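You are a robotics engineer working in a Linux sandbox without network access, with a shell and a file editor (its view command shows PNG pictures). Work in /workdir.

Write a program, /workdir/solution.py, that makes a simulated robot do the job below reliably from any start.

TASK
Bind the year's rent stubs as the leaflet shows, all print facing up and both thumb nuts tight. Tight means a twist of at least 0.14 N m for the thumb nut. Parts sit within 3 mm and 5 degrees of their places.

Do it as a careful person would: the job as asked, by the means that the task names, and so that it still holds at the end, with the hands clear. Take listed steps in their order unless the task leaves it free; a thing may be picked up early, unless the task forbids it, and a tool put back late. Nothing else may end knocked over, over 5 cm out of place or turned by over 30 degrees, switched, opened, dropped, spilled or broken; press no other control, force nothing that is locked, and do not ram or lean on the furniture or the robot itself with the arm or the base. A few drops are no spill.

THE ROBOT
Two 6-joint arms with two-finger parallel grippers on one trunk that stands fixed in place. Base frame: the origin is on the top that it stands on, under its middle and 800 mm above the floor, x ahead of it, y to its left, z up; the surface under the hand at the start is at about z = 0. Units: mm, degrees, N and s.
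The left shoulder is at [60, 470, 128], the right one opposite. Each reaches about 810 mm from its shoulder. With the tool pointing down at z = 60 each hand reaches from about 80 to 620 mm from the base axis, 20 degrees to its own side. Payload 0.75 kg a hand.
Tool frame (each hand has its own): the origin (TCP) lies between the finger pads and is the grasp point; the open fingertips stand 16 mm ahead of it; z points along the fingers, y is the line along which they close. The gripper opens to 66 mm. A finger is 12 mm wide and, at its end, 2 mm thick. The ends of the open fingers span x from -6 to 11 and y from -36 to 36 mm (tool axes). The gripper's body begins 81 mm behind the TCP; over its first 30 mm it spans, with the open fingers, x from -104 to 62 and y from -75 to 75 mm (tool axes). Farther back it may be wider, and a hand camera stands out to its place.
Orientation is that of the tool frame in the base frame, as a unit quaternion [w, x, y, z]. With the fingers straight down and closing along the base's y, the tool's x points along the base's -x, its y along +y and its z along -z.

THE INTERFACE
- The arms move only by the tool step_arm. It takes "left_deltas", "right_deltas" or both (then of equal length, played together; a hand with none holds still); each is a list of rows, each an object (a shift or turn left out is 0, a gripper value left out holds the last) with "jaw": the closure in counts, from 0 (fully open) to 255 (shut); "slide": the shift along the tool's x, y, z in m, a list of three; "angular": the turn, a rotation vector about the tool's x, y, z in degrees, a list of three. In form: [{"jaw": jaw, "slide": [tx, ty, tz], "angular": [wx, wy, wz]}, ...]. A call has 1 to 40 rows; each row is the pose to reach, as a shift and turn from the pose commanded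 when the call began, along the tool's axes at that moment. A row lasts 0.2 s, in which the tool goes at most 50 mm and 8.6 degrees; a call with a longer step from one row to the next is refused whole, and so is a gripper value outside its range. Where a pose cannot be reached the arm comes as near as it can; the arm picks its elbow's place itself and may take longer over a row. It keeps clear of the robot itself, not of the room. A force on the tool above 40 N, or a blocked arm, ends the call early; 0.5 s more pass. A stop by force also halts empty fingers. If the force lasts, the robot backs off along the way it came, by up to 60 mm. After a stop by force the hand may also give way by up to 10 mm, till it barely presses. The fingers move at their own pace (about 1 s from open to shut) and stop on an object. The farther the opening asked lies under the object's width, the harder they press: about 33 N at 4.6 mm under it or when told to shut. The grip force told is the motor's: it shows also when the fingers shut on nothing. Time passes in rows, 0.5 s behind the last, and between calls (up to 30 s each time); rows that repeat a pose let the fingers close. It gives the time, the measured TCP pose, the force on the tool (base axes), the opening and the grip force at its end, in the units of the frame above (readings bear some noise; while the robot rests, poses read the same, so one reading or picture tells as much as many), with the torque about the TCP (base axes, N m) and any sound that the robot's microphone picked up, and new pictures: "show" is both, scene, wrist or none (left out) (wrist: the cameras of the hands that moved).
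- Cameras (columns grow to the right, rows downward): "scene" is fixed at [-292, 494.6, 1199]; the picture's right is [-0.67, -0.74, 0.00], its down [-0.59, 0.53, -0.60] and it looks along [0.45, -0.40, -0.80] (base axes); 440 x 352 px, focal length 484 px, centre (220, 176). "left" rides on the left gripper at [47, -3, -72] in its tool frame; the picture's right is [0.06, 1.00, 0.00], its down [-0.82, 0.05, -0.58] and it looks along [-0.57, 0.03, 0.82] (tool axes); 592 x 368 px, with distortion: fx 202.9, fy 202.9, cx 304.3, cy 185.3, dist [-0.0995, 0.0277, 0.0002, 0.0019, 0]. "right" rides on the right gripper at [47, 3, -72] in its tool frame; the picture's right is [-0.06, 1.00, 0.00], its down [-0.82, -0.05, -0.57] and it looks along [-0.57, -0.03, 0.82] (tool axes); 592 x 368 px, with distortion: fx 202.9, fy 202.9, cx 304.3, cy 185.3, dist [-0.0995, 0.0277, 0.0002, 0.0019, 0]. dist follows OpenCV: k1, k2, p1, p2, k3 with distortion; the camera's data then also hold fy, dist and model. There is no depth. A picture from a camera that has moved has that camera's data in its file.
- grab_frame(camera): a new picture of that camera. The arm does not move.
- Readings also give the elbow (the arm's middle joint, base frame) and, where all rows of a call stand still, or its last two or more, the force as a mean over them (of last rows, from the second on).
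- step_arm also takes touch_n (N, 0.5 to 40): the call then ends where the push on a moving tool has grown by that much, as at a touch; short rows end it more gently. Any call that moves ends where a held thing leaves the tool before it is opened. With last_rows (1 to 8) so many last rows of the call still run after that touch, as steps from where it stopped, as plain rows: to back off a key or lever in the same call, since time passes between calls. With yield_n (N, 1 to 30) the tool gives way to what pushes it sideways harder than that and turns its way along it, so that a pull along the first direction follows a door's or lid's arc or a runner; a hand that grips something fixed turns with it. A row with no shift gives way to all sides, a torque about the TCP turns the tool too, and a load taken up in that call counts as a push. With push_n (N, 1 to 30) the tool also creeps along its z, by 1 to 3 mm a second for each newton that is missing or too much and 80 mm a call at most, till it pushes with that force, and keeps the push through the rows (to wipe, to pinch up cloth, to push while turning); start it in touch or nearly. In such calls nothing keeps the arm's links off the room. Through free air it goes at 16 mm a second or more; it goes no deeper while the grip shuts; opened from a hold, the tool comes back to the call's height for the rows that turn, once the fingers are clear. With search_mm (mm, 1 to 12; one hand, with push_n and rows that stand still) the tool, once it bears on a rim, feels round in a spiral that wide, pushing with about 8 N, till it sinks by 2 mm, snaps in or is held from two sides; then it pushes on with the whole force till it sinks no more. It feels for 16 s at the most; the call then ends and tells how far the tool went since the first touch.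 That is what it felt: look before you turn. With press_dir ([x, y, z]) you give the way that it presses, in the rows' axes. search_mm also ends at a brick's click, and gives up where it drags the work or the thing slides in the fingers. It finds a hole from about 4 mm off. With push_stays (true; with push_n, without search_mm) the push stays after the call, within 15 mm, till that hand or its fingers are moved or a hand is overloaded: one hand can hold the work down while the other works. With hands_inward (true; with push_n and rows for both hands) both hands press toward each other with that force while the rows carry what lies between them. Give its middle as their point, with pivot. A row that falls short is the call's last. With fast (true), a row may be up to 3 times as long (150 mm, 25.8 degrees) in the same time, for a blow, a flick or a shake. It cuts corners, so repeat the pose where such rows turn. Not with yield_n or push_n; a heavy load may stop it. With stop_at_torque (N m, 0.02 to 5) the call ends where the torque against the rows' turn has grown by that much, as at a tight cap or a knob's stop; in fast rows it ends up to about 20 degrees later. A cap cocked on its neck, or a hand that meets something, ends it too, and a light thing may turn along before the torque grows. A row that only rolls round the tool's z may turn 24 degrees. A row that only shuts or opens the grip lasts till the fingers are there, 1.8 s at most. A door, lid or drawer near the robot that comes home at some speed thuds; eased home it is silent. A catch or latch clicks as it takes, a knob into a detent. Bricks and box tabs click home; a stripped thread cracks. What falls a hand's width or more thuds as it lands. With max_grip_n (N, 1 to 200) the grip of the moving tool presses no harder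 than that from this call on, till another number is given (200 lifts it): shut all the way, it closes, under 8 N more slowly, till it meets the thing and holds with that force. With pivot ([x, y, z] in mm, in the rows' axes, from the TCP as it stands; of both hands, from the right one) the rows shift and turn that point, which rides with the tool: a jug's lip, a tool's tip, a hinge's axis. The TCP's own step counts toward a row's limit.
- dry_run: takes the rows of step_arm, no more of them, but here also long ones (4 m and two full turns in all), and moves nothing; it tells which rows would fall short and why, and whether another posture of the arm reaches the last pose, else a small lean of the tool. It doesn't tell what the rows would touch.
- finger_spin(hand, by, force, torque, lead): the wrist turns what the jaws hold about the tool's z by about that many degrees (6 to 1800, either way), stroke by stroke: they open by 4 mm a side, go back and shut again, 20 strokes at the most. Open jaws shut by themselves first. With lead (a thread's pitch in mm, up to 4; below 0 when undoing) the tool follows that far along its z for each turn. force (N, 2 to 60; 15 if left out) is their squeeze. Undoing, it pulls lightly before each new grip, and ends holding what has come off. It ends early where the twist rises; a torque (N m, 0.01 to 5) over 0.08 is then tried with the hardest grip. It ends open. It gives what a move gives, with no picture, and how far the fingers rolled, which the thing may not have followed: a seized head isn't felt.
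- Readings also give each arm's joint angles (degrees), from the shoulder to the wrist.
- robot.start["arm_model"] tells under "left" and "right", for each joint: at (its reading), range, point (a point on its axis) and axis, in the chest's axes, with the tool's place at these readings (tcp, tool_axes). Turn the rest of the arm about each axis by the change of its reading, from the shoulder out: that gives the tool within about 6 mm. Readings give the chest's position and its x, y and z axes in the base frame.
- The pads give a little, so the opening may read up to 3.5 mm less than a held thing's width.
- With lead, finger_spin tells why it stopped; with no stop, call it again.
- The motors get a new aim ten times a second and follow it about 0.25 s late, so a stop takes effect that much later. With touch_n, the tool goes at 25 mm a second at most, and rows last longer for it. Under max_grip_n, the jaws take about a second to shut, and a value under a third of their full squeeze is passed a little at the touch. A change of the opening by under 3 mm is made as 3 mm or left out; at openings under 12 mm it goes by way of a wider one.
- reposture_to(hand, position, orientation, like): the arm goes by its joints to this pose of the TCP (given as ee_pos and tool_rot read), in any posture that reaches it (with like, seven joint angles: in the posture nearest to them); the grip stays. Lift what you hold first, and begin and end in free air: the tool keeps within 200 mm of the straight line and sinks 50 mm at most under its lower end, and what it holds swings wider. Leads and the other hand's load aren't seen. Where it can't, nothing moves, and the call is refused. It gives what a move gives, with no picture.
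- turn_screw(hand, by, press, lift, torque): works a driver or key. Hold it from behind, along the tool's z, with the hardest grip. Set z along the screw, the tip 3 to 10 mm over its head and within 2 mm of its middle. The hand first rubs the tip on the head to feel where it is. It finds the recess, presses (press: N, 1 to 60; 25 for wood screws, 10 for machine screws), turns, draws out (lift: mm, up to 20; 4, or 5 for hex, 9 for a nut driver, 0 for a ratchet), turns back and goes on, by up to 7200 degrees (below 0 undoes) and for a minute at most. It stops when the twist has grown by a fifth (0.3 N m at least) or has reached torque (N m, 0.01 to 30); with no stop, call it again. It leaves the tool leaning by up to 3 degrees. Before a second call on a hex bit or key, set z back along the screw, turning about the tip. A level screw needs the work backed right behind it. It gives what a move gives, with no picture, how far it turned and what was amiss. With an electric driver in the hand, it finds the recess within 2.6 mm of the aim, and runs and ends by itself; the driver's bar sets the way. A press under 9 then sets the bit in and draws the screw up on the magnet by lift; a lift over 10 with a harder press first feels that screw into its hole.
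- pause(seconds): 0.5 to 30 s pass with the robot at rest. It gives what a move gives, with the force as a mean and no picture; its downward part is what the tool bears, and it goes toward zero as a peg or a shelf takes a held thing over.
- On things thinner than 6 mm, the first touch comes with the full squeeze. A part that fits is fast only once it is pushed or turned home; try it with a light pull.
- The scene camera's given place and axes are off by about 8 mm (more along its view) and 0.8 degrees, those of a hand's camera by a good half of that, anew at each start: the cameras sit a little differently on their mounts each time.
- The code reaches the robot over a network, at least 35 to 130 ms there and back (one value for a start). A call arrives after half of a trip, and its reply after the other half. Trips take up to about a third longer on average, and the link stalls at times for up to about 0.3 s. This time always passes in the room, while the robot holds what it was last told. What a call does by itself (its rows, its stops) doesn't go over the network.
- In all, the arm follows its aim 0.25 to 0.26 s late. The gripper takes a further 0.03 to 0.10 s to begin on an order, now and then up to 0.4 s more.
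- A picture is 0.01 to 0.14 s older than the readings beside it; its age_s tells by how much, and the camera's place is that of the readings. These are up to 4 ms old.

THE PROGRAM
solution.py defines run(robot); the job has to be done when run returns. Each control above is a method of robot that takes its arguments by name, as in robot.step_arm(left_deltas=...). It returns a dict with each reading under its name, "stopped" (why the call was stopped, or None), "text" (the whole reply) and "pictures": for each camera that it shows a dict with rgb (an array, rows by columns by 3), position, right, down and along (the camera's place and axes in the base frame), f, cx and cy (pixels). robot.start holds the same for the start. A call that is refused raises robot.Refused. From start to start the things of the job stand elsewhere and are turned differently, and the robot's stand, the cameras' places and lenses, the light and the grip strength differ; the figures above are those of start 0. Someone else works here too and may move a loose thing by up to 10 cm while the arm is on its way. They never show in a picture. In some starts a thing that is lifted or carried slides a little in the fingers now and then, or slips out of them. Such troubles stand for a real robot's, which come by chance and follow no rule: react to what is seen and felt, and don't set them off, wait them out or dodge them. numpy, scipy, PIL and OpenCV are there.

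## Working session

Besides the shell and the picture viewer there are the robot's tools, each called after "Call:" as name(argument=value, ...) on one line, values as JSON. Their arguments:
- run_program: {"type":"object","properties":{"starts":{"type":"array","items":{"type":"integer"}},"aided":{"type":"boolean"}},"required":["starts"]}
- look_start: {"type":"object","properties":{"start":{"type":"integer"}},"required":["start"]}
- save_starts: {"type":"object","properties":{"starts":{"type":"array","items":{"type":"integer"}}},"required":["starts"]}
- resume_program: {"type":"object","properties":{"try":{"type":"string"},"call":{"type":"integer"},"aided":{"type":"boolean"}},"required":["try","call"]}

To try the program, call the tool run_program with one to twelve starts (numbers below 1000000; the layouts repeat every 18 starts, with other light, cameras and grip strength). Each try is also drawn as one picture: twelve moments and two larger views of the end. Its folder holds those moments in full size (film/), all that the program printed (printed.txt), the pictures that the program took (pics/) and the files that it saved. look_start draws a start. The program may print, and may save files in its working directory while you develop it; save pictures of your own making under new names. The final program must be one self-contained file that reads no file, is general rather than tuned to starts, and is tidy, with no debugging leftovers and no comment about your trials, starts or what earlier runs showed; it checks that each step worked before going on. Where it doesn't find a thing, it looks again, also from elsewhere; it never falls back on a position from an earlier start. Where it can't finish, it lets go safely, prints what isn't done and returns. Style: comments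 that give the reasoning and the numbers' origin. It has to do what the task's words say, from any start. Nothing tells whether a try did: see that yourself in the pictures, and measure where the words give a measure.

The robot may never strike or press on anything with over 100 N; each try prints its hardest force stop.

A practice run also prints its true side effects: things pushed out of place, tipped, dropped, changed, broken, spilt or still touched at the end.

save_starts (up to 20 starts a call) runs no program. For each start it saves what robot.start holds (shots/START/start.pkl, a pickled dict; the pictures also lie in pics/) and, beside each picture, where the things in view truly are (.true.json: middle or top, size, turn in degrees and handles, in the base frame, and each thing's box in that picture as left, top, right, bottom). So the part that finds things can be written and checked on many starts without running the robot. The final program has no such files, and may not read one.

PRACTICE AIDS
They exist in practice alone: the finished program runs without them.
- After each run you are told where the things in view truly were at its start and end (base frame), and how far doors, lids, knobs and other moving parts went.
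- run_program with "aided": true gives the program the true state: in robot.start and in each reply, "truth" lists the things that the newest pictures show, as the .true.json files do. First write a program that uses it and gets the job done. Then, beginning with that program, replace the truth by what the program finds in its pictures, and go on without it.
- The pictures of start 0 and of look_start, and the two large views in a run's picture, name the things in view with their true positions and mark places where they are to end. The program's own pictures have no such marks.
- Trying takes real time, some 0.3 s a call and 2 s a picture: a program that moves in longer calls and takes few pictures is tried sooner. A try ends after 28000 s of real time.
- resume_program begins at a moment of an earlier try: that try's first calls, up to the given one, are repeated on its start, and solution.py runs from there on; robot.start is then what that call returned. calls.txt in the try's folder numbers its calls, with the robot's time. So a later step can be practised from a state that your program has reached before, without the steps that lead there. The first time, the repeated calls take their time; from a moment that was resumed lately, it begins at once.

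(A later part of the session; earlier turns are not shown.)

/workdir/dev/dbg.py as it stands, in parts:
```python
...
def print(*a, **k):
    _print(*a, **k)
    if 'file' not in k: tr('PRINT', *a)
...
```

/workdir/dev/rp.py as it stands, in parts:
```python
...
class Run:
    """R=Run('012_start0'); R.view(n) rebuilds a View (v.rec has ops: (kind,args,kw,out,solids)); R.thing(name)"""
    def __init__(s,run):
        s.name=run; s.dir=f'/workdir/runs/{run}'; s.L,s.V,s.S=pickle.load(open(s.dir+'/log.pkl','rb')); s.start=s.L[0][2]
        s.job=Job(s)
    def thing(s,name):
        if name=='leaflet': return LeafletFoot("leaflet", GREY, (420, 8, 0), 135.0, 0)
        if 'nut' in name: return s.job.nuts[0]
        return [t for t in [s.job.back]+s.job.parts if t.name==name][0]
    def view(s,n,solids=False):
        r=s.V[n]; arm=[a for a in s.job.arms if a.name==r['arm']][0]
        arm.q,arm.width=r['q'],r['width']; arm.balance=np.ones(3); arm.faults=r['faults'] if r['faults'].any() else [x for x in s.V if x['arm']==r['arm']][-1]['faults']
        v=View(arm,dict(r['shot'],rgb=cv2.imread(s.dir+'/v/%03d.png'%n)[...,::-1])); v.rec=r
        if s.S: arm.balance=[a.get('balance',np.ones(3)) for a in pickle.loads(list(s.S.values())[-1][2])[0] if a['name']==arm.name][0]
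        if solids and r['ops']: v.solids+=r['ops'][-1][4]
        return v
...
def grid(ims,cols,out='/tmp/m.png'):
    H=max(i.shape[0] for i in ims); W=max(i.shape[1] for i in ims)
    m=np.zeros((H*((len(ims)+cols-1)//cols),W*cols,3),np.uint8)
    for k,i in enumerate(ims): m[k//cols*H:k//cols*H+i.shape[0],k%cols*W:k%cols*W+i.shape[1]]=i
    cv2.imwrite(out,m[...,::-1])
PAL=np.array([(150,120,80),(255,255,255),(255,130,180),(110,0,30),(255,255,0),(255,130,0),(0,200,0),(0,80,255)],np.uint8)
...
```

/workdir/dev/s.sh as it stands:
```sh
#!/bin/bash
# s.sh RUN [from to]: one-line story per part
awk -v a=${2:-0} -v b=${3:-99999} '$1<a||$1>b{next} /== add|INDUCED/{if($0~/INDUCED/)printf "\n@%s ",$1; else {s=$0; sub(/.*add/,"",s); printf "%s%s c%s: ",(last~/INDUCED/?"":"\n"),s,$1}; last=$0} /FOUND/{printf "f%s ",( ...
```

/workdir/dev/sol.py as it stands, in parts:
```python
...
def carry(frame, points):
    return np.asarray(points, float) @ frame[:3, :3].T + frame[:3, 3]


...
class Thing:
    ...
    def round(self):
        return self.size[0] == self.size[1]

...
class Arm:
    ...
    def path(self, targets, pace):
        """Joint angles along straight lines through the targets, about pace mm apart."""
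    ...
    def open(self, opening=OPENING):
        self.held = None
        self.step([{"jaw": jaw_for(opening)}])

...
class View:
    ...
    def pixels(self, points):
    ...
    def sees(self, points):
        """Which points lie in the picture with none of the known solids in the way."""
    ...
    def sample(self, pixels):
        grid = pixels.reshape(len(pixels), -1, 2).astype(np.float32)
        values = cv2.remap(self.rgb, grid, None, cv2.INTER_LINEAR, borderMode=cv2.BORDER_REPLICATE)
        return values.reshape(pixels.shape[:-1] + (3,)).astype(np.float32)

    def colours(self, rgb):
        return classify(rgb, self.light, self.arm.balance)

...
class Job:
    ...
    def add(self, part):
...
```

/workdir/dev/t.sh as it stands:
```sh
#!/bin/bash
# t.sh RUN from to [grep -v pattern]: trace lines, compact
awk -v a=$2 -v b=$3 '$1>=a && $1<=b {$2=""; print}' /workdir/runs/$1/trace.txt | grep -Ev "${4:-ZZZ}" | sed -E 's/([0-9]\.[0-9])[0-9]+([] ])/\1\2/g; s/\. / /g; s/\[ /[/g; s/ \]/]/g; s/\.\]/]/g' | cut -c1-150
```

```bash
cd /workdir && sed -n 470,925p src/e_job.py
```

```text
        pairs = [[level(*nut.pose[:3, 3], yaw) @ DOWN @ pose((x, 0, -up)) for x in (up - 5, -38)]
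                 for up in (50, 95) for yaw in range(0, 360, 30)]
        for pair in sorted(pairs, key=lambda pair: 3 * pair[0][2, 3] - norm(gap(pair[0], self.back.pose)[:2])):
            if all(self.free(arm, nudged(tool, (0, 0, -10)), OPENING) for tool in pair):
                for tool in pair:
                    arm.travel(tool, opening=OPENING)
                    yield arm.look()
                return
        raise Stuck(f"the {nut.name} is out of reach")

    def right_up(self, arm, nut):
        """True if a nut stands on its collar. If not, it is laid on the emptied board, turned toward upright.

        By leaning one way to take it and the other way to lay it down, the hand turns it by 80 degrees
        at a time. From 38 degrees off upright it falls onto its collar.
        """
        views, expected = list(self.examine(arm, nut)), nut.pose[:3, 3] - (0, 0, 5)
        tilt, frame, match = nut_rest(views, expected)
        nut.pose = level(*frame[:3, 3] + (0, 0, 5), -90) if match > 0.35 else None
        if nut.pose is None or norm(frame[:3, 3] - expected) > 14:
            return False
        if tilt == 0:
            return True
        # Unless it lies upside down, only a grasp square to its axis holds, and there is room for a deeper one.
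        length, depth = (nut.size[0], 4) if tilt == 180 else (10, 7)
        head = replace(nut, size=(length, *nut.size[1:]), top=TIP_HEIGHT + depth, pose=frame)
        board = self.boards[arm.side]
        leaning = [grasp for lean in (40, -40) for grasp in self.grasps(arm, head, lean, 3)
                   if grasp[:3, 2] @ frame[:3, 0] > 0 and self.free(arm, grasp, 32)]
        if leaning and norm(gap(frame, board)[:2]) < 30 and len(self.misses) < 2:
            grasp = max(leaning, key=arm.room)
        else:
            grasp, _ = self.choose(arm, head, views[1], 0)
        if grasp is None or len(self.misses) > 3:
            self.push_along(arm, head, views[1])
            nut.pose = None
            return False
        arm.travel(nudged(grasp, (0, 0, 25)), opening=32)
        if self.pinch(arm, head, grasp):
            if head.round:      # it may be turned any way, so let that be the way the fingers point
                x, y = grasp[:2, 2] + 0.01 * grasp[:2, 0]
                frame = level(*frame[:3, 3], np.degrees(np.arctan2(y, x)))
            hold = inv(frame) @ grasp
            turn = min(tilt, 40 + np.degrees(np.arcsin(hold[0, 2])))
            ends = [board @ level(0, 0, 12.5, yaw) @ pose(turn=(0, turn, 0)) @ hold for yaw in (90, -90, 60, -120)]
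            end = next((end for end in ends if self.free(arm, end, 32)), grasp)
            arm.travel(nudged(end, (0, 0, 12)))
            arm.settle(nudged(end, (0, 0, 10)), 3, 1.5)
            arm.move(end, pace=5)
            nut.pose = level(*carry(end @ inv(hold), (0, 0, 0)), -90) if arm.has(nut) else None
            arm.open(32)
        return False

    def take(self, arm, thing):
        """Picks a thing up from wherever it lies now. False if it has got out of that arm's sight or reach."""
        shifts = 0
        for _ in range(20):
            if thing.pose is None:
                self.find(arm, thing)
            if thing.pose is None or arm.room(level(*thing.pose[:3, 3] + (0, -40 * arm.side, 60), 0) @ DOWN) < 0:
                return False
            aimed = self.grasps(arm, thing)
            if not aimed:
                if self.clear(self.grasp(arm, thing)) or (grasp := self.ducking(arm, thing)) is None:
                    return False
                self.draw_out(arm, thing, grasp)
                continue
            if thing.round and self.nut_fell and not self.right_up(arm, thing):
                continue
            arm.travel(self.hover(thing, aimed[0]), opening=OPENING)
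            view = arm.look()
            if not self.spot(view, thing):
                self.blanks.append((thing, thing.pose))
                self.find(arm, thing)
                continue
            if not any(norm(gap(aimed[0], grasp)) < 12 for grasp in self.grasps(arm, thing)):
                continue        # it is measured best from right above
            grasp, way = self.choose(arm, thing, view, shifts)
            if grasp is None or len(self.misses) > 3:
                self.push_along(arm, thing, view)
            elif way.any():
                self.shift(arm, thing, grasp, way)
                shifts += 1
            elif not thing.symmetric and (arm.name, end_of(inv(grasp) @ thing.pose)) not in self.corrections:
                self.sight_in(arm, arm.side)        # it can only be taken the other way round
            elif self.pinch(arm, thing, grasp):
                self.lift(arm, thing, grasp)
                return True
        raise Stuck(f"the {thing.name} couldn't be picked up")

    def lift(self, arm, thing, grasp):
        if thing.symmetric:     # however it is gripped, it counts as held the usual way round
            thing.pose = thing.pose @ level(0, 0, 0, yaw_of(inv(thing.pose) @ grasp @ DOWN) + 90 * arm.side - 90)
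        if thing.home is None:
            thing.home = thing.pose
        arm.held, arm.grip = thing, inv(arm.tool) @ thing.pose
        arm.grip[1, 3] = 0      # the fingers centre it
        # What has fallen in between the index tabs would lift the binder, so it is drawn out first.
        tabs = box(self.back.pose, (58, -29, -20), (78, 29, self.height - self.back.top - 3))
        out = 18 * self.back.pose[:3, 0] * meet(carry(thing.pose, border(thing.outline)[0]), [tabs])
        arm.move(nudged(grasp, out), nudged(grasp, out + (0, 0, 30)), pace=15)
        self.regard(arm)

    def regard(self, arm):
        """Measures how the thing sits in the fingers, where it may have slid, and gives the view."""
        view, spread = arm.look(), (3, 3, 1.5, 1, 1, 1) if arm.held.round else (3, 1, 2, 2, 4, 2)
        # A wide search would rather take the edge of a like colour behind, so a narrow one vies with it.
        frame, share = max((view.fit(arm.held, view.tool @ arm.grip, spread, reaches) for reaches in ((3, 2), WIDE)),
                           key=lambda fit: fit[1])
        if share > 0.4:
            arm.grip = inv(view.tool) @ frame
        view.solids.append(arm.held.solid(view.tool @ arm.grip, 1.5))
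        return view

    def put_back(self, arm):
        """Lays what the fingers hold where it was laid out or, failing that, where it was last taken from."""
        thing = arm.held
        thing.pose = next((place for place in (thing.home, thing.home @ HALF_TURN)
                           if self.free(arm, place @ inv(arm.grip), OPENING)), thing.pose)
        grasp = thing.pose @ inv(arm.grip)
        arm.travel(nudged(grasp, (0, 0, 25)))
        arm.move(nudged(grasp, (0, 0, 2)), pace=8)
        arm.open()

    def hand_over(self, giver, taker):
        """Turns a part over: it is held on edge, and the other hand takes it from behind. True if that has it."""
        part = giver.held
        giver.travel(pose((BINDER_X + 35, 0, 240), (-90 * giver.side, 0, 0)) @ DOWN)
        self.regard(giver)
        rear = replace(part, face_down=not part.face_down,
                       pose=giver.tool @ giver.grip @ pose((0, 0, -part.size[2]), (180, 0, 0)))

        def grasp():    # 28 mm from the giver's fingers; if it may, toward the end that the camera is over
            along = carry(inv(rear.pose), giver.tool[:3, 3])[0]
            return self.grasp(taker, rear, along=along - np.copysign(28, along + 10 * taker.side))
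        for distance in (70, 45):
            taker.travel(grasp() @ pose((0, 0, -distance)), opening=OPENING)
            view = taker.look()
            frame, _ = max((view.fit(rear, guess, (4, 4, 4, 3, 3, 3), WIDE)
                            for guess in (rear.pose, rear.pose @ HALF_TURN)), key=lambda fit: fit[1])
            rear.pose = view.right_way_round(rear, frame) if rear.tab else frame
        taken = self.pinch(taker, rear, grasp())
        if taken:
            part.face_down = rear.face_down
            taker.held, taker.grip = part, inv(taker.tool) @ rear.pose
        idle = giver if taken else taker
        idle.open()
        idle.move(idle.tool @ pose((0, 0, -80)), pace=15)
        self.park(idle)
        return taken

    # ---- putting it over the posts

    def find_binder(self, arm):
        face, before = self.face, yaw_of(self.back.pose)
        self.find(arm, face)
        turn = yaw_of(face.pose) - before
        if not face.labels:     # it looks much the same end for end
            turn = wrapped(2 * turn) / 2
        self.back.pose = level(*face.pose[:2, 3], self.back.top, before + turn)

    def by_cover(self, view):
        """The closed binder's pose, or None. The tips don't stand out against the clamp bar."""
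        face, (x0, x1, y0, y1) = self.face, self.face.labels[0]
        guess, match = view.search(face, face.pose[:3, 3], 36, yaw_of(face.pose) + np.arange(-30, 31, 3))
        view.solids += [nut.solid(guess @ pose((*nut.seat, 16)), 5) for nut in self.nuts if nut in self.stack]
        label, to_label = Thing("label", GREY, (x1 - x0, y1 - y0, 0), 0, 0), (0, (y0 + y1) / 2, -self.bar.size[2])
        frame, share = view.fit(label, guess @ pose(to_label), (6, 4, 0.05, 0.1, 0.1, 3), (22, 10, 5, 2))
        if match < 0.15 or share < 0.6:
            return None
        # The label can't be mistaken. Cover and bar both have 0.75 mm of play on the posts, so each has half a say.
        frame = frame @ pose(np.subtract((0, POST_Y, 0), to_label))
        bar, _ = view.fit(self.bound_bar, frame, (2, 1, 0.05, 0.1, 0.1, 1), (6, 4, 2))
        way = (gap(frame, bar) / 2).clip(-1, 1)
        return nudged(frame, way[:3], way[3:]) @ pose((0, -POST_Y, self.back.top - self.height))

    def binder_in(self, view, reach):
        return self.by_cover(view) if self.bar in self.stack else view.posts(self.back.pose, reach)

    def overhead(self, end):
        """The tool above the binder, with its camera over the post at that end."""
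        return self.back.pose @ level(0, POST_Y, POST_LENGTH + 40, 90 + 90 * end) @ DOWN

    def over_tips(self, arm, height):
        """The tool when the held part's holes are so far above the posts' tips."""
        return self.back.pose @ pose((*arm.held.seat, POST_LENGTH + arm.held.size[2] + height)) @ inv(arm.grip)

    def lookout(self, arm, end):
        """The tool swung aside about the post under its camera: then no part that it holds hides a tip."""
        swung = self.back.pose @ level(end * POST_X, POST_Y, POST_LENGTH + 38, end * 58)
        return swung @ level(-52 * end, -54, 0, 90 + 90 * end) @ DOWN

    def sight_in(self, arm, end):
        """Learns how far the lookout misplaces the posts, by seeing them from where the hand threads."""
        for _ in range(3):
            arm.travel(self.back.pose @ level(0, 0, POST_LENGTH + 26, 90 + 90 * end) @ DOWN, opening=OPENING)
            view = self.look(arm)
            if self.stack == [self.back]:
                frame, share = view.fit(self.back, self.back.pose, (4, 4, 3, 0.1, 0.1, 3))
                if share > 0.7:
                    arm.faults[FOOT[2]] += self.back.top - frame[2, 3]
                    view.place()
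            true = view.posts(self.back.pose, 7)
            if true is not None:
                self.back.pose = true
                arm.move(self.lookout(arm, end))
                seeming = self.look(arm).posts(true, 5)
                if seeming is not None:
                    self.corrections[arm.name, end] = inv(seeming) @ true
                    return
            self.find_binder(arm)
        raise Stuck("the posts weren't found")

    def sunk(self, arm):
        """How far the higher of the held part's holes has got below the tips."""
        tool = self.regard(arm).tool
        return POST_LENGTH - carry(inv(self.back.pose) @ tool @ arm.grip, arm.held.holes)[:, 2].max()

    def engage(self, arm):
        """Lowers the holes onto the tips in two short steps, since a miss pushes the part out of the grip."""
        if arm.held is self.bar:    # it mirrors the wood, so it is measured best against the cover
            arm.move(self.over_tips(arm, 14), pace=20)
            self.regard(arm)
        arm.move(self.over_tips(arm, 14), self.over_tips(arm, 5), pace=20)
        arm.settle(self.over_tips(arm, 4), 0.9, 2)
        for depth, enough in ((4, 4), (8, 3)):      # what stands on a tip seems to have sunk by 2.5 mm at most
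            arm.move(self.over_tips(arm, -depth), pace=2)
            sunk = self.sunk(arm)
            if sunk < 0.7 or arm.askew:
                break
            if sunk > enough:
                return True
        arm.move(self.over_tips(arm, 8), pace=4)
        return False

    def slide_down(self, arm):
        """Takes the held part down the posts in stages. Where it catches, it is eased off and comes anew."""
        # Fingertips that stand out below a part must not touch the stack, or they drag it as they open.
        below = max(0, FINGERTIP + 2 - arm.grip[2, 3] - arm.held.size[2])
        sunk, end = LEDGE - 4, max(POST_LENGTH + self.back.top - self.height - below - 1.5, 6)
        for _ in range(14):
            depth = min(sunk + 11, end)
            arm.move(self.over_tips(arm, -depth), pace=5)
            lag = gap(self.over_tips(arm, -depth), arm.tool)[2]
            if lag > 4:         # in free air the tool lags by 3 mm at most
                sunk = max(depth - lag - 4, 5)
                arm.move(self.over_tips(arm, -sunk), pace=4)
            elif (sunk := depth) == end:
                return

    def thread(self, arm, part, aims):
        """Puts the held part over the posts and lets it go. False if the holes won't find the tips."""
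        end = end_of(arm.grip)
        key = (arm.name, part.name if part.round else end)
        for x, y in islice(aims, len(AIMS)):
            arm.travel(self.overhead(end) if part.round else self.lookout(arm, end))
            frame = self.binder_in(self.regard(arm), 9)
            if arm.askew:
                break
            if frame is None:
                self.find_binder(arm)
                continue
            correction = self.corrections.get(key, np.eye(4)) @ pose((x * end, y, 0))
            self.back.pose = frame @ correction
            if self.strayed:
                break
            if self.engage(arm):
                self.corrections[key] = correction
                if not part.round:
                    self.slide_down(arm)
                arm.open(part.size[1] + 8)
                arm.move(arm.rise(TRAVEL_HEIGHT), pace=20)
                return True
        return False

    def rub_down(self, arm, part):
        """Frees a part that hangs on the posts: shut fingers circle as they press between them. True if it is down."""
        heights = np.arange(self.back.top + POST_LENGTH + part.size[2], self.height - 4, -0.4)
        circling = [self.back.pose @ level(x, POST_Y + y, z - self.back.top + FINGERTIP, 90 - 90 * arm.side) @ DOWN
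                    for z, (x, y, _) in zip(heights, cycle(2.5 * CIRCLE[::9]))]
        arm.travel(nudged(circling[0], (0, 0, 8)), opening=0)
        for stage in np.array_split(circling, len(circling) // 12):
            if not arm.move(*stage, pace=5) or gap(stage[-1], arm.tool)[2] > 8:
                break
        down = arm.tool[2, 3] - FINGERTIP < self.height + 3.5
        arm.move(arm.rise(TRAVEL_HEIGHT), pace=20)
        return down

    def confirm(self, arm, part):
        """Counts a part to the stack if it lies there, print up; it is looked at from both ends in case it glares."""
        rises = np.arange(0, self.back.top + POST_LENGTH - LEDGE - self.height, 12)
        look, rubbed = self.bound_bar if part is self.bar else part, 0
        self.stack.append(part)
        for end in (-arm.side, arm.side) * 2:
            arm.travel(self.overhead(end), opening=OPENING)
            view = arm.look()
            if not view.sits(look, self.seat(part)) and (frame := self.binder_in(view, 16)) is not None:
                self.back.pose = frame      # the binder has shifted as the part went down
            view.place()
            seat = self.seat(part)
            if view.sits(look, seat) and (part.round or rubbed > 1 or view.lies_flat(look, seat)):
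                part.pose = seat
                return True
            if not part.round and any(view.sits(look, nudged(seat, (0, 0, rise))) for rise in rises):
                rubbed += self.rub_down(arm, part)
            elif end == arm.side:
                break
        self.stack.pop()
        return False

    def add(self, part):
        arm, other = self.arms[::part.side]
        aims = cycle(AIMS)
        for _ in range(10):
            if self.strayed:
                self.park(arm)
                self.fetch_binder()
            try:
                if not self.take(arm, part):
                    self.park(arm)
                    arm, other = other, arm
                    continue
                if part.face_down and self.hand_over(arm, other):
                    arm, other = other, arm
                if not part.face_down and self.thread(arm, part, aims):
                    part.pose = self.face.pose
                else:
                    self.put_back(arm)
            except Dropped:
                part.pose = arm.tool @ arm.grip
                arm.open(part.size[1] + 8)
            # What slips out right over the posts may well end up on them.
            if norm(gap(part.pose, self.back.pose)[:2]) < 50 and not part.face_down and self.confirm(arm, part):
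                return self.park(arm)
            self.nut_fell |= part.round
            self.find(arm, part)
        raise Stuck(f"the {part.name} couldn't be brought over the posts")

    # ---- the nuts

    def approach(self, arm, nut):
        self.locate(arm)
        nut.pose = self.back.pose @ pose((*nut.seat, nut.pose[2, 3] - self.back.top))
        arm.move(nudged(arm.tool, (*gap(arm.tool, nut.pose)[:2], 0)), opening=40)

    def grip_nut(self, arm, nut):
        """Winds the wrist back above a nut and shuts the fingers hard on the upper 8 mm of its head."""
        above = nudged(arm.tool, (0, 0, nut.pose[2, 3] + FINGERTIP + 5 - arm.tool[2, 3]))
        arm.roll(arm.joints_for(above, arm.q), -STROKE / 2)
        frame, share = arm.look().fit(nut, nut.pose, (3, 3, 0.05, 0.1, 0.1, 0.1), WIDE)
        if share > 0.4:
            nut.pose = frame
        grasp = level(*nut.pose[:3, 3] + (0, 0, FINGERTIP - 8), yaw_of(arm.tool @ DOWN)) @ DOWN
        for _ in range(5):
            arm.settle(grasp, 1.2, 1.5, tries=3)
            arm.held, arm.grip = nut, inv(arm.tool) @ nut.pose
            arm.shut(200)
            # The jolt may let the hand sink. 6 mm lower, the fingertips would turn the clamp bar instead.
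            if abs(gap(grasp, arm.tool)[2]) < 2.5:
                return
            arm.open(40)
        raise Stuck(f"the {nut.name} couldn't be gripped")

    def stroke(self, arm, nut, twists):
        """Turns a nut as far as the wrist goes, and adds to twists what it took. True once it is tight.

        The strain eases within a second of each step, so a reading tells a little less than it was.
        """
        self.grip_nut(arm, nut)
        centre, wrist, tight = arm.q, -STROKE / 2, False
        while wrist < STROKE / 2 - 20 and not tight:
            wrist = min(wrist + np.clip((TIGHT - max(twists[-3:])) / STIFFNESS, 20, STROKE / 3), STROKE / 2)
            arm.roll(centre, wrist)
            if len(arm.idle) < 12:      # for five strokes the nut runs free: only the wrist's friction shows
                arm.idle.append(arm.twist)
            twists.append(arm.twist - min(np.mean(arm.idle), 0.15))
            tight = reached(twists) > TIGHT
        top = nut.pose[2, 3] - PITCH * (wrist + STROKE / 2) / 360
        nut.pose = level(*arm.tool[:2, 3], max(top, self.height + nut.size[2] - 0.5), 0)
        arm.open(40)
        return tight

    def hold_down(self, arm):
        """Presses shut fingers on the back's ledge, leaning out over its corner, away from the other hand."""
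        end = -arm.side
        for _ in range(5):
            self.locate(arm)
            if self.strayed:
                self.park(arm)
                self.fetch_binder()
                continue
            touch = self.back.pose @ pose((68 * end, 22, 2.5), (-25, 25 * end, 0)) @ level(0, 0, FINGERTIP, 90) @ DOWN
            near, away = touch @ pose((0, 0, -6)), touch @ pose((0, 0, -120))
            arm.travel(away, opening=0)
            arm.move(near, pace=20)
            arm.settle(near, 1.5, 2)
            arm.move(touch, nudged(touch, (0, 0, -6)), pace=3)     # the arm springs by about 2 N a mm
            if arm.push > 6 and abs(gap(touch, arm.tool)[2]) < 4:
                return near, away
            arm.move(near, away, pace=20)
        raise Stuck("the binder couldn't be held down")

    def tighten(self, nut, expected):
        """Screws a nut tight while the other hand keeps the binder from turning along.

        expected is the twist that it may have already.
        """
        arm, helper = self.arms if nut.seat[0] < 0 else self.arms[::-1]
        twists, tight = [expected], False
        for _ in range(6):
            way_out = self.hold_down(helper)
            try:
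                self.approach(arm, nut)
                tight = any(self.stroke(arm, nut, twists) for _ in range(10))       # the thread asks for seven
            except Dropped:     # a weak grip may not bear the whole margin; half of it will do then
                arm.open(40)
                tight = reached(twists) > TIGHT - MARGIN / 2
            finally:
                self.park(arm)
                helper.move(*way_out, pace=20)
                self.park(helper)
            if tight:
                return
        raise Stuck(f"the {nut.name} doesn't come tight")

    def work(self):
        self.survey()
        self.fetch_binder()
        for arm in self.arms:
            self.sight_in(arm, -arm.side)
            self.park(arm)
        for part in self.parts:
            self.add(part)
        # Each nut squeezes the stack, which eases the other, so both get a second go.
        for expected, nut in product((0, TIGHT), self.nuts):
            self.tighten(nut, expected)

    def give_up(self):
        """Lays down what is held and takes the hands clear."""
        for arm in self.arms:
            with suppress(Dropped):
                if arm.held:
                    self.put_back(arm)
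            arm.open(max(arm.width, 40))
            self.park(arm)


def run(robot):
    job = Job(robot)
    try:
        job.work()
        print("The stubs are bound and both thumb nuts are tight.")
    except (Stuck, robot.Refused) as reason:
        left = [part.name for part in job.parts if part not in job.stack]
        print(f"Stopped: {reason}. Not done: {', '.join(left + ['tightening the thumb nuts'])}.")
        job.give_up()
```

```bash
cd /workdir && dev/s.sh 058_start95; grep -n "INPLACE" runs/058_start95/trace.txt; cat src/b_things.py
```

```text
fetch si si 
 ['pink stub block'] c67: c sh c sh c thr92 IN1 
 ['pink divider'] c108: f c thr122 p0 IN0 f0 f0 f c c c c sh c push c c c c sh c push c c c c c push c 
99: 107  202.6 INPLACE pink stub block 1
141: 139  262.6 INPLACE pink divider 0

# -------------------------------------------------------------- the things
# Sizes were measured in the hand cameras' pictures. A thing's frame lies in the
# middle of its top face, x along it, y toward its holes.

WOOD, GREY, PINK, MAROON, YELLOW, BRASS, GREEN, BLUE = range(8)

BOARD_TOP = 8.0
POST_X, POST_Y = 40.0, 15.0     # posts and holes lie at (+-POST_X, POST_Y)
POST_LENGTH = 69.0              # above the back
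LEDGE = 10.5                    # so far below a tip is a step on which a hole's rim may catch
NUT_SLIDE, PITCH = 7.4, 0.8     # a nut slides so far down its post, then the M5 thread takes it
TIPS = np.array([(x, POST_Y, POST_LENGTH) for x in (-POST_X, POST_X)])

# A nut's two cylinders: radius, and their ends from the middle of the head. A fallen nut comes to
# rest upright, upside down, or tilted to any side.
NUT_HEAD, NUT_COLLAR = (10.7, 5, -5), (6.3, -5, -9)
NUT_RESTS = [(0, 0), (180, 90), *product((25, 45, 65, 90, 115, 135, 155), range(0, 360, 10))]


@dataclass(eq=False)
class Thing:
    name: str
    colour: int
    size: tuple                 # length, width, thickness
    top: float                  # height of its top face where it is laid out
    side: int                   # laid out left (1) or right (-1) of the binder
    fields: tuple = ()          # white or grey ones, on its face: x from, x to, y from, y to
    tab: tuple = None           # index tab, likewise
    seat: tuple = (0, 0)        # where its middle belongs, over the back
    mirrors: tuple = ()         # colours of its surroundings that it takes on
    strict: bool = False        # whether a colour like its own counts as another
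    pose: np.ndarray = None     # where it was last seen
    home: np.ndarray = None     # where it was first taken from
    face_down: bool = False

    @property
    def labels(self):
        """The fields that show."""
        return () if self.face_down else self.fields

    @property
    def outline(self):
        length, width, _ = self.size
        return -length / 2, length / 2, -width / 2, width / 2

    @property
    def round(self):
        return self.size[0] == self.size[1]

    @property
    def sheet(self):
        """Whether it covers the stack."""
        return self.seat == (0, 0)

    @property
    def lies_level(self):
        """Whether it lies as flat and as high as it was laid out."""
        return abs(self.pose[2, 3] - self.top) < 4 and self.pose[2, 2] > np.cos(np.radians(3))

    @property
    def hues(self):
        """Its colour, and those that it passes for in odd light."""
        pairs = [pair for pair in ((PINK, MAROON), (YELLOW, BRASS)) if self.colour in pair and not self.strict]
        return sum(pairs, (self.colour, *self.mirrors))

    @property
    def symmetric(self):
        """Whether it is the same when turned end for end."""
        return not (self.labels or self.tab)

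    @property
    def yaws(self):
        """The turns worth telling apart in a first search."""
        half = 0 if self.round else 90 if self.symmetric else 180
        return -90 + np.arange(-half, half + 1, 6)

    @property
    def holes(self):
        """Their lower ends."""
        holes = (TIPS - (*self.seat, 0)) * (1, 1, 0) - (0, 0, self.size[2])
        return holes[abs(holes[:, 0]) < self.size[0] / 2]

    def corners(self):
        x0, x1, y0, y1 = self.outline
        return np.array([(x, y, 0) for x in (x0, x1) for y in (y0, y1)])

    def solid(self, frame, margin):
        length, width, thickness = self.size
        return box(frame, np.array([-length / 2, -width / 2, -thickness]) - margin,
                   np.array([length / 2, width / 2, 0]) + margin)

    def colours_at(self, x, y):
        """Its look from above, with a rim of wood; -1 where anything may show."""
        def outside(rect):
            return np.max([rect[0] - x, x - rect[1], rect[2] - y, y - rect[3]], axis=0)
        away = np.hypot(x, y) - self.size[0] / 2 if self.round else outside(self.outline)
        if self.tab:
            away = np.minimum(away, outside(self.tab))
        # Seen at a slant, the side faces cover the ground next to the outline.
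        skirt = self.size[2] / 2
        colours = np.where((away > skirt) & (away < skirt + 8), WOOD, -1)
        colours[away <= 0] = self.colour
        for label in self.labels:
            colours[outside(label) <= 0] = GREY
        return colours

    def edges(self, eye):
        """Points where its colour ends as seen from eye, and the outward normals."""
        if self.round:
            normals = CIRCLE[CIRCLE @ eye < self.size[0]]       # a nut's side mirrors other colours
            return normals * self.size[0] / 2, normals
        points, normals = border(self.outline)
        if self.tab:
            clear = (normals[:, 0] < 1) | (points[:, 1] < self.tab[2] - 2) | (points[:, 1] > self.tab[3] + 2)
            tab_points, tab_normals = border(self.tab)
            free = tab_normals[:, 0] > -1
            points, normals = np.r_[points[clear], tab_points[free]], np.r_[normals[clear], tab_normals[free]]
        # A side that faces the eye has the same colour and ends at its lower edge.
        points[((eye - points) * normals).sum(1) > 0, 2] = -self.size[2]
        for label in self.labels:
            label_points, label_normals = border(label)
            points, normals = np.r_[points, label_points], np.r_[normals, -label_normals]
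        return points, normals


class LeafletFoot(Thing):
    """The leaflet's white lower margin, with the riser's wood before and beside it; given a side, only that end."""

    def colours_at(self, x, y):
        beyond = (-self.side * x if self.side else abs(x)) - self.size[0] / 2
        colours = np.where((y > (-4 if self.side else -20)) & (y < 8) & (beyond < 16), WOOD, -1)
        colours[(y >= 0) & (y < 8) & (beyond < 0)] = GREY
        return colours


def border(rect):
    """Points round a rectangle, clear of its blurred corners, and their outward normals."""
    x0, x1, y0, y1 = rect
    xs, ys = (np.linspace(a + 2.5, b - 2.5, int((b - a) / 3)) for a, b in ((x0, x1), (y0, y1)))
    rows = [(x, y, 0, 0, n, 0) for y, n in ((y0, -1), (y1, 1)) for x in xs]
    rows += [(x, y, 0, n, 0, 0) for x, n in ((x0, -1), (x1, 1)) for y in ys]
    return np.hsplit(np.array(rows, float), 2)


def leaflet_order():
    """What goes over the posts, from the bottom up, as the leaflet shows it."""
    parts = []
    for i, (name, colour) in enumerate((("pink", PINK), ("yellow", YELLOW), ("green", GREEN), ("blue", BLUE))):
        parts.append(Thing(name + " stub block", colour, (120, 52, 11), 19.0, 1, fields=((-54, 54, -23, 7),)))
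        parts.append(Thing(name + " divider", colour, (120, 52, 1.6), 16.6, -1,
                           tab=(60, 69, 13 * i - 26, 13 * i - 13)))
    parts.append(Thing("cover", MAROON, (120, 52, 3), 18.0, -1, fields=((-39, 39, -20.8, 3.3),)))
    parts.append(Thing("clamp bar", GREY, (112, 14, 4), 19.0, 1, seat=(0, POST_Y)))
    for name, x in (("right", POST_X), ("left", -POST_X)):
        parts.append(Thing(name + " thumb nut", BRASS, (21.8, 21.8, 14), 22.0, 1, seat=(x, POST_Y)))
    return parts
```

```bash
cd /workdir && dev/t.sh 058_start95 108 160 "move|TEXT"; cat > /tmp/d95.py <<'E'
import sys; sys.path.insert(0,'/workdir/dev')
from rp import *
R=Run('058_start95')
ns=[n for n,x in enumerate(R.V) if 108<=x['call']<=140]
print(ns,[R.V[n]['by'] for n in ns])
ims=[]
for n in ns:
    v=R.view(n); print(n,v.arm.balance,v.light)
    ims+= [cv2.resize(i,None,fx=.7,fy=.7,interpolation=cv2.INTER_NEAREST) for i in [v.rgb[:,100:500],PAL[v.colours(v.rgb.astype(np.float32))][:,100:500]]]
grid(ims,6)
E
python /tmp/d95.py
```

```text
108  == add ['pink divider']
108  == take ['right', 'pink divider']
108  == find ['right', 'pink divider']
110  v33 search pink divider [275.9 -62.3 132] match 0.10
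110  v33 search pink divider [418 -282 96] match 0.73
110  FOUND pink divider [418 -282 96] up
112  SPOT v34 pink divider True [426.2 -289.9 -8.2] yaw -87 tilt [21 1] share 0.55
114  SPOT v35 pink divider True [420.5 -283.9 16.9] yaw -82 tilt [0 0] share 0.83
116  SPOT v36 pink divider True [420.3 -284.3 16.6] yaw -82 tilt [0 -0] share 0.51
116  CHOICE (array([0 , 0 , 10.9, 0 , 0 , 180]), array([-0., 0., 0]))
120  shut 51.5 9.8
122  v37 fit pink divider z 45.1 d [-0.1 -0.0 0.4 0.2 0.0 0.1] share 0.63
122  == thread ['right', 'pink divider', <itertools.cycle object at 0x7f9ded9d1cc0>]
124  v38 fit pink divider z 101.9 d [-0.0 -0.0 0.8 -0.1 0.8 0.0] share 0.34
124  v38 fit pink divider z 103.0 d [0.1 -0.2 1.9 0.4 2.9 0.2] share 0.35
124  v38 posts [2.1 -0.3 0.6] [0.4 0.4]
129  v39 fit pink divider z 71.1 d [-0.2 0.0 -0.1 -0.8 -0.0 -0.1] share 0.43
129  v39 fit pink divider z 70.9 d [4.4 -0.1 -0.3 2.7 2.3 0.4] share 0.40
129  SUNK pink divider 5.6
137  v40 posts [4.8 5.6 0.4] [0.3 0.2]
139  v41 posts None [0.3 0.3]
139  INPLACE pink divider 0
139  == find ['right', 'pink divider']
141  v42 search pink divider [218.5 -6.7 -84] match 0.07
141  v42 search pink divider [216.5 -10.3 -84] match 0.30
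143  v43 search pink divider [220.5 15.2 96] match 0.12
143  v43 search pink divider [216 -10 -84] match 0.29
145  v44 search pink divider [214.5 35.2 84] match 0.18
145  v44 search pink divider [420 -44 -96] match 0.26
147  v45 search pink divider [142.5 71.2 84] match 0.14
147  v45 search pink divider [216 -10 96] match 0.31
149  v46 search pink divider [254.5 59.2 42] match 0.17
149  v46 search pink divider [362 -184 -102] match 0.26
151  v47 search pink divider [260.5 -30.7 24] match 0.25
151  v47 search pink divider [242 -314 96] match 0.26
151  FOUND pink divider None up
151  == take ['right', 'pink divider']
151  == find ['right', 'pink divider']
153  v48 search pink divider [282.5 -68.7 162] match 0.10
153  v48 search pink divider [216 -10 -84] match 0.29
155  v49 search pink divider [212.5 29.2 84] match 0.17
155  v49 search pink divider [420 -42 -96] match 0.26
157  v50 search pink divider [142.5 71.2 84] match 0.14
157  v50 search pink divider [216 -10 96] match 0.31
159  v51 search pink divider [272.5 71.2 42] match 0.17
159  v51 search pink divider [362 -186 -102] match 0.26
[33, 34, 35, 36, 37, 38, 39, 40, 41] ['look<find', 'take<new', 'take<new', 'take<new', 'regard<lift', 'regard<thread', 'regard<sunk', 'confirm<new', 'confirm<new']
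33 [0.98 1.   0.94] 196.0
34 [0.98 1.   0.94] 209.0
35 [0.98 1.   0.94] 153.0
36 [0.98 1.   0.94] 168.0
37 [0.98 1.   0.94] 126.0
38 [0.98 1.   0.94] 199.19999999999982
39 [0.98 1.   0.94] 198.0
40 [0.98 1.   0.94] 186.0
41 [0.98 1.   0.94] 184.19999999999982
```

View /tmp/m.png

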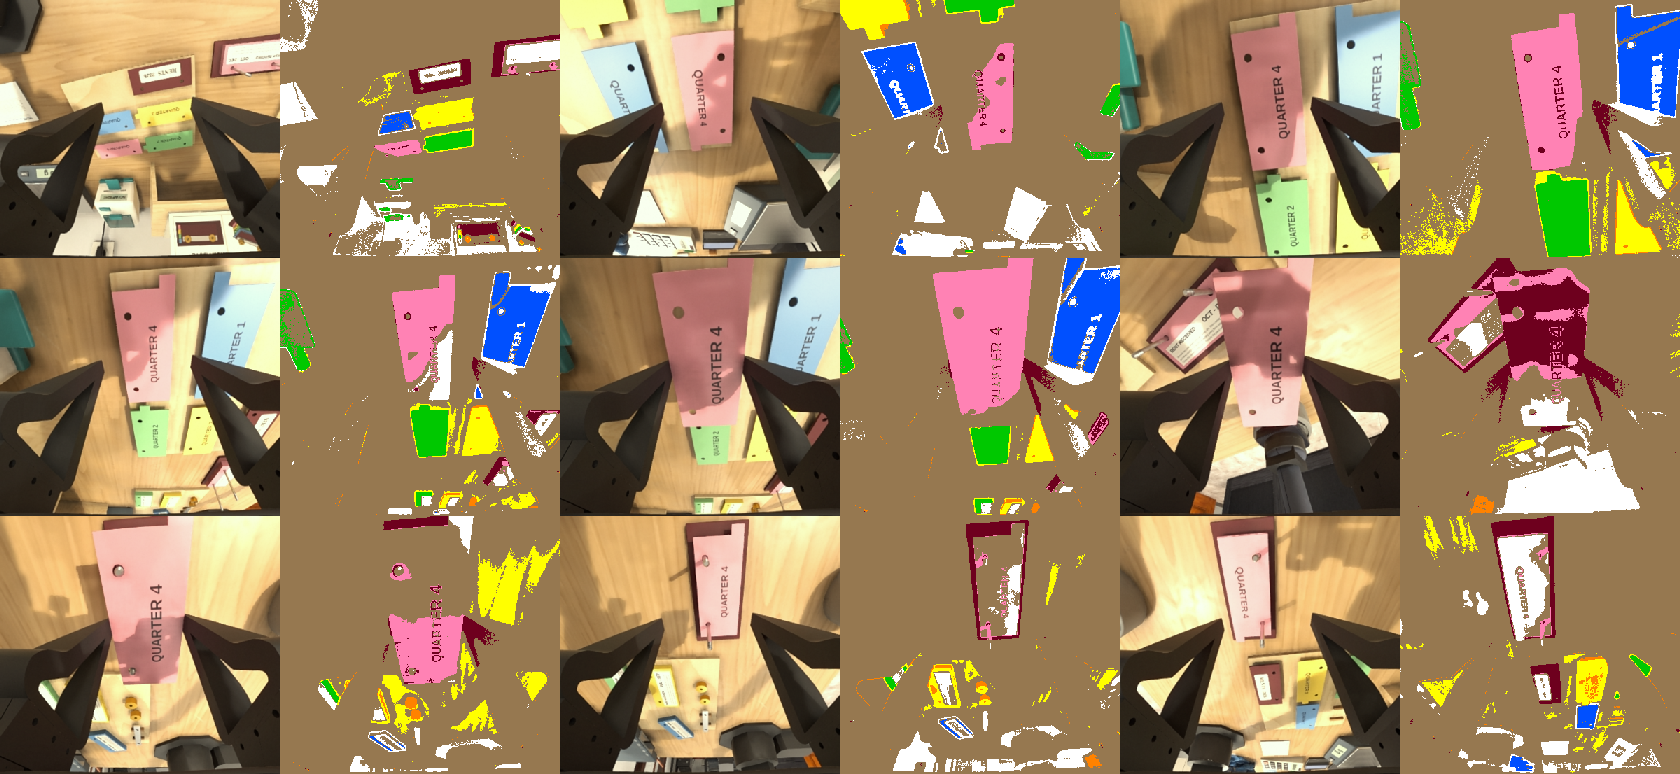

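```bash
cd /workdir && cat > /tmp/d95b.py <<'E'
import sys; sys.path.insert(0,'/workdir/dev')
from rp import *
R=Run('058_start95')
def pr(n,name,x,y):
    v=R.view(n); p=v.rgb[y-3:y+4,x-3:x+4].reshape(-1,3).astype(float); m=p.mean(0); l=np.log(m+2)
    print(n,name,m.round(0),'sd',p.std(0).round(1),'a %.3f b %.3f'%(l[0]-l[1],l[2]-l[1]), np.bincount(v.colours(p.astype(np.float32)),minlength=8))
pr(39,'pink lit',320,60); pr(39,'pink lit',290,120); pr(39,'pink shadow',300,200); pr(39,'wood lit',440,60); pr(39,'wood',150,60); pr(39,'wood',130,20)
pr(40,'pink',345,50); pr(40,'pink',320,120); pr(40,'pink',345,150); pr(40,'wood',420,60); pr(40,'wood',390,100)
pr(41,'pink',280,50); pr(41,'pink',290,150); pr(41,'wood',150,30); pr(41,'wood',400,30)
pr(34,'pink lit',280,90); pr(34,'pink sh',325,130)
pr(36,'pink lit',335,180); pr(36,'pink sh',300,70)
pr(38,'label',215,85); pr(38,'pink',300,220)
E
python /tmp/d95b.py; ls runs | wc -l; ls -d runs/*/log.pkl | wc -l; ls -d runs/0[45]*/log.pkl | tr '\n' ' ' | sed 's/runs\///g; s/\/log.pkl//g'; ls dev
```

```text
39 pink lit [248. 197. 185.] sd [0.7 1.3 1. ] a 0.228 b -0.063 [49  0  0  0  0  0  0  0]
39 pink lit [249. 193. 182.] sd [0.3 1.  1. ] a 0.254 b -0.056 [49  0  0  0  0  0  0  0]
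39 pink shadow [177. 112. 108.] sd [2.2 1.7 1.7] a 0.452 b -0.040 [ 0  0 49  0  0  0  0  0]
39 wood lit [249. 243. 171.] sd [0.4 1.6 1.5] a 0.022 b -0.347 [42  0  0  0  7  0  0  0]
39 wood [245. 193. 121.] sd [3.1 3.7 3.2] a 0.236 b -0.464 [49  0  0  0  0  0  0  0]
39 wood [248. 197. 123.] sd [1.3 2.3 2.1] a 0.230 b -0.463 [49  0  0  0  0  0  0  0]
40 pink [249. 205. 192.] sd [0.4 0.9 0.7] a 0.192 b -0.063 [49  0  0  0  0  0  0  0]
40 pink [249. 213. 200.] sd [0.3 0.9 0.7] a 0.156 b -0.058 [47  2  0  0  0  0  0  0]
40 pink [249. 219. 207.] sd [0.3 0.7 0.7] a 0.126 b -0.055 [ 0 49  0  0  0  0  0  0]
40 wood [249. 223. 156.] sd [0.8 5.8 5.5] a 0.106 b -0.353 [49  0  0  0  0  0  0  0]
40 wood [249. 217. 148.] sd [0.4 6.1 5.7] a 0.135 b -0.377 [49  0  0  0  0  0  0  0]
41 pink [249. 218. 206.] sd [0.4 1.5 1.2] a 0.130 b -0.058 [ 0 49  0  0  0  0  0  0]
41 pink [249. 216. 203.] sd [0.3 2.  1.8] a 0.142 b -0.059 [12 37  0  0  0  0  0  0]
41 wood [249. 230. 158.] sd [0.5 2.  1.8] a 0.079 b -0.370 [ 1  0  0  0 48  0  0  0]
41 wood [172. 133.  83.] sd [1.5 1.4 0.8] a 0.252 b -0.463 [49  0  0  0  0  0  0  0]
34 pink lit [249. 209. 197.] sd [0.4 0.6 0.8] a 0.173 b -0.059 [49  0  0  0  0  0  0  0]
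34 pink sh [219. 140. 134.] sd [1.9 1.3 1.5] a 0.444 b -0.040 [ 0  0 49  0  0  0  0  0]
36 pink lit [249. 220. 207.] sd [0.4 0.6 0.7] a 0.122 b -0.061 [ 0 49  0  0  0  0  0  0]
36 pink sh [221. 142. 138.] sd [0.6 0.6 0.7] a 0.438 b -0.029 [ 0  0 49  0  0  0  0  0]
38 label [213. 200. 170.] sd [38.1 37.8 33.3] a 0.061 b -0.161 [39 10  0  0  0  0  0  0]
38 pink [249. 223. 212.] sd [0.4 0.8 0.8] a 0.107 b -0.051 [ 0 49  0  0  0  0  0  0]
177
156
040_start25 041_start19 041_start25 042_start27 042_start31 042_start32 042_start36 042_start44 042_start48 042_start51 042_start53 043_start29 043_start37 043_start38 043_start39 043_start40 043_start41 043_start42 043_start43 044_start43 044_start45 044_start46 044_start47 044_start49 044_start50 044_start52 044_start54 045_start55 045_start56 045_start57 045_start58 045_start59 045_start60 045_start61 045_start62 046_start63 046_start64 046_start65 046_start66 046_start67 046_start68 046_start69 046_start70 047_start67 048_start64 048_start67 049_start60 049_start62 049_start63 049_start65 050_start62 050_start66 051_start61 051_start62 051_start68 051_start69 052_start68 053_start68 054_start71 054_start72 054_start73 054_start74 054_start75 054_start76 054_start77 054_start78 058_start87 058_start88 058_start89 058_start95 audit.py
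ba.py
ba_006_start0.pkl
ba_006_start16.pkl
bc.py
cf.py
cf2.py
col.py
crop.py
dbg.py
e1.py
e2.py
e3.py
e4.py
e5.py
e6.py
e7.py
ed.py
ex.py
fing.py
fing2.py
fit_006_start0.pkl
fit_006_start16.pkl
fitall.py
hold.py
holes.py
ink.py
kinfit.py
lag.py
lay.py
lib0.py
mont.py
nc.py
ne2.py
notight.py
ns.py
nut.py
nuttilt.py
nz.py
ontop.py
pl.py
play.py
plot.py
res.py
resume.py
riser_err.py
rp.py
s.sh
sink.py
sol.py
st.py
sum.py
t.py
t.sh
ts.py
tw.py
vis0.py
x1.py
x2.py
x3.py
x4.py
x5.py
x6.py
x7.py
x8.py
```

```bash
cd /workdir && cat > /tmp/bal.py <<'E'
import sys,glob; sys.path.insert(0,'/workdir/dev')
from rp import *
seen=set()
rows=[]
for f in sorted(glob.glob('runs/0[345]*/log.pkl'),reverse=True):
    run=f.split('/')[1]; st=run.split('start')[1]
    if st in seen: continue
    R=Run(run)
    if len(R.V)<30 or 'visit' not in R.V[0]['by']: continue
    seen.add(st)
    for arm in ('left','right'):
        ns=[n for n,x in enumerate(R.V) if x['arm']==arm]
        ab=[]
        for n in ns[:40:2]:
            im=cv2.imread(R.dir+'/v/%03d.png'%n)
            if im is None: continue
            w=im[:122:4,::4,::-1].reshape(-1,3)+2.
            ok=(w[:,0]<225)&(w[:,1]>60)
            l=np.log(w[ok]); x=np.c_[l[:,0]-l[:,1],l[:,2]-l[:,1]]
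            ab.append(x)
        if not ab: continue
        x=np.concatenate(ab)
        H,ea,eb=np.histogram2d(x[:,0],x[:,1],bins=(np.arange(.05,.5,.01),np.arange(-.8,-.05,.01)))
        H=cv2.GaussianBlur(H,None,2); i,j=np.unravel_index(H.argmax(),H.shape)
        v=R.view(ns[0])
        rows.append((abs(eb[j]+.27),run,arm,round(ea[i],2),round(eb[j],2),v.arm.balance.round(2),v.light))
rows.sort(key=lambda r:-r[0])
for r in rows[:24]: print(*r[1:])
print(len(rows), np.percentile([r[4] for r in rows],[0,5,25,50,75,95,100]), np.percentile([r[3] for r in rows],[0,5,25,50,75,95,100]))
R=Run('058_start95')
grid([cv2.resize(R.view(n).rgb,None,fx=.5,fy=.5) for n in range(20)],5)
E
python /tmp/bal.py
```

```text
058_start95 right 0.25 -0.48 [0.98 1.   0.94] 233.0
042_start44 left 0.26 -0.4 [1.02 1.   0.97] 186.0
039_start20 right 0.24 -0.4 [1.07 1.   0.96] 185.0
051_start69 left 0.25 -0.39 [1.04 1.   0.97] 186.0
045_start56 right 0.24 -0.39 [1.01 1.   1.  ] 186.0
042_start31 left 0.24 -0.39 [1.03 1.   0.98] 173.0
058_start89 right 0.23 -0.38 [1.01 1.   1.02] 152.0
058_start87 left 0.24 -0.38 [1.08 1.   0.95] 203.0
054_start78 right 0.23 -0.38 [1.01 1.   0.99] 188.0
054_start74 right 0.23 -0.38 [1.02 1.   0.99] 167.0
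054_start73 right 0.23 -0.38 [1.01 1.   1.01] 174.0
054_start72 right 0.23 -0.38 [1.02 1.   0.98] 166.0
044_start54 right 0.23 -0.38 [1.03 1.   0.97] 157.0
044_start49 left 0.23 -0.38 [1.05 1.   0.96] 156.0
044_start43 right 0.23 -0.38 [1.04 1.   0.95] 195.0
043_start42 right 0.24 -0.38 [1.   1.   1.01] 194.0
043_start38 right 0.24 -0.38 [1.01 1.   0.97] 197.0
042_start36 right 0.23 -0.38 [1. 1. 1.] 155.0
041_start25 right 0.22 -0.38 [1.09 1.   0.93] 196.0
039_start24 right 0.23 -0.38 [1. 1. 1.] 160.0
037_start33 left 0.23 -0.38 [1.   1.   1.01] 185.0
037_start30 left 0.23 -0.38 [1.   1.   1.04] 164.0
037_start18 right 0.23 -0.38 [1.02 1.   0.97] 176.0
036_start15 left 0.24 -0.38 [0.98 1.   1.01] 170.0
162 [-0.48 -0.38 -0.37 -0.36 -0.35 -0.27 -0.24] [0.13 0.18 0.22 0.22 0.23 0.24 0.26]
```

View /tmp/m.png

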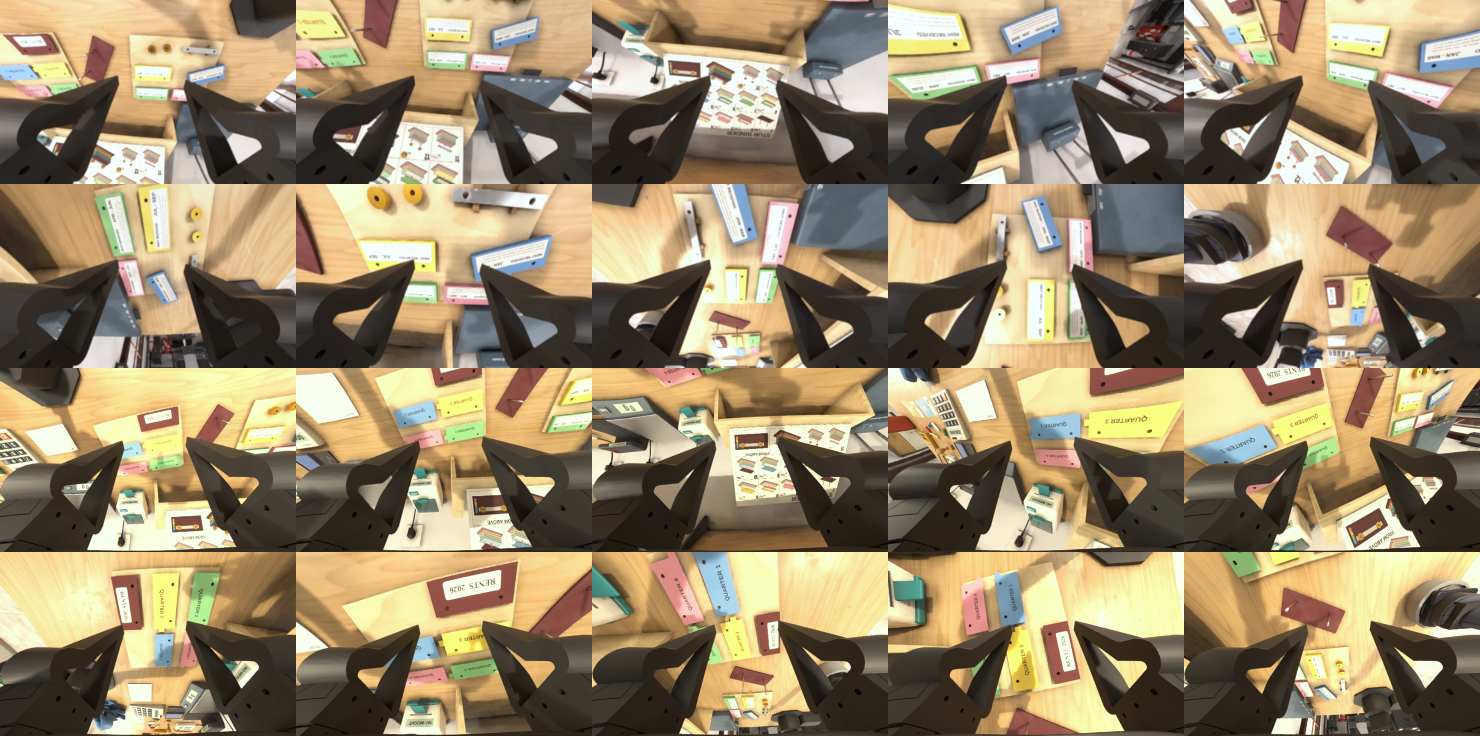

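```bash
cd /workdir && ls runs/058_start95/pics | head -8; cat > /tmp/bal2.py <<'E'
import sys,glob,os; sys.path.insert(0,'/workdir/dev')
from rp import *
seen=set()
rows=[]
def chroma(p): l=np.log(p+2.); return np.c_[l[:,0]-l[:,1],l[:,2]-l[:,1]]
for f in sorted(glob.glob('runs/0[345]*/log.pkl'),reverse=True):
    run=f.split('/')[1]; st=run.split('start')[1]
    if st in seen: continue
    R=Run(run)
    if len(R.V)<60 or 'visit' not in R.V[0]['by']: continue
    seen.add(st)
    for arm in ('left','right'):
        ns=[n for n,x in enumerate(R.V) if x['arm']==arm]
        v=R.view(ns[0]); bal=v.arm.balance.copy()
        pics=sorted(glob.glob(R.dir+'/pics/*_%s.png'%arm))
        raw=None
        for p in pics[:3]:
            im=cv2.imread(p)[...,::-1]
            if im.shape==v.rgb.shape and np.abs((im*bal).clip(0,255)-v.rgb).mean()<2: raw=im
        # reference: the pink part while held (unburnt, fairly bright)
        ref={}
        for col in ('pink','green','blue'):
            px_=[]
            for n in ns:
                x=R.V[n]
                if x['held'] and x['held'].startswith(col) and x['ops'] and x['ops'][0][0]=='fit':
                    w=R.view(n); th=R.thing(x['held'])
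                    X,Y=np.mgrid[-55:55:2,10:23:2]; P=carry(x['ops'][0][3][0],np.stack([X,Y,0*X],-1)); s=w.sample(w.pixels(P))[w.sees(P)]
                    px_.append(s[(s.max(1)<225)&(s.max(1)>100)])
            if px_ and len(np.concatenate(px_))>30: ref[col]=np.median(chroma(np.concatenate(px_)),0)-np.log(bal[[0,2]])
        rows.append(dict(run=run,arm=arm,bal=bal,raw=raw if raw is not None else (v.rgb/bal).round().clip(0,255).astype(np.uint8),israw=raw is not None,ref=ref))
pickle.dump(rows,open('/tmp/bal.pkl','wb'))
print(len(rows),sum(r['israw'] for r in rows))
E
python /tmp/bal2.py
```

```text
000_left.json
000_left.png
000_right.json
000_right.png
000_scene.json
000_scene.png
009_left.json
009_left.png
162 162
```

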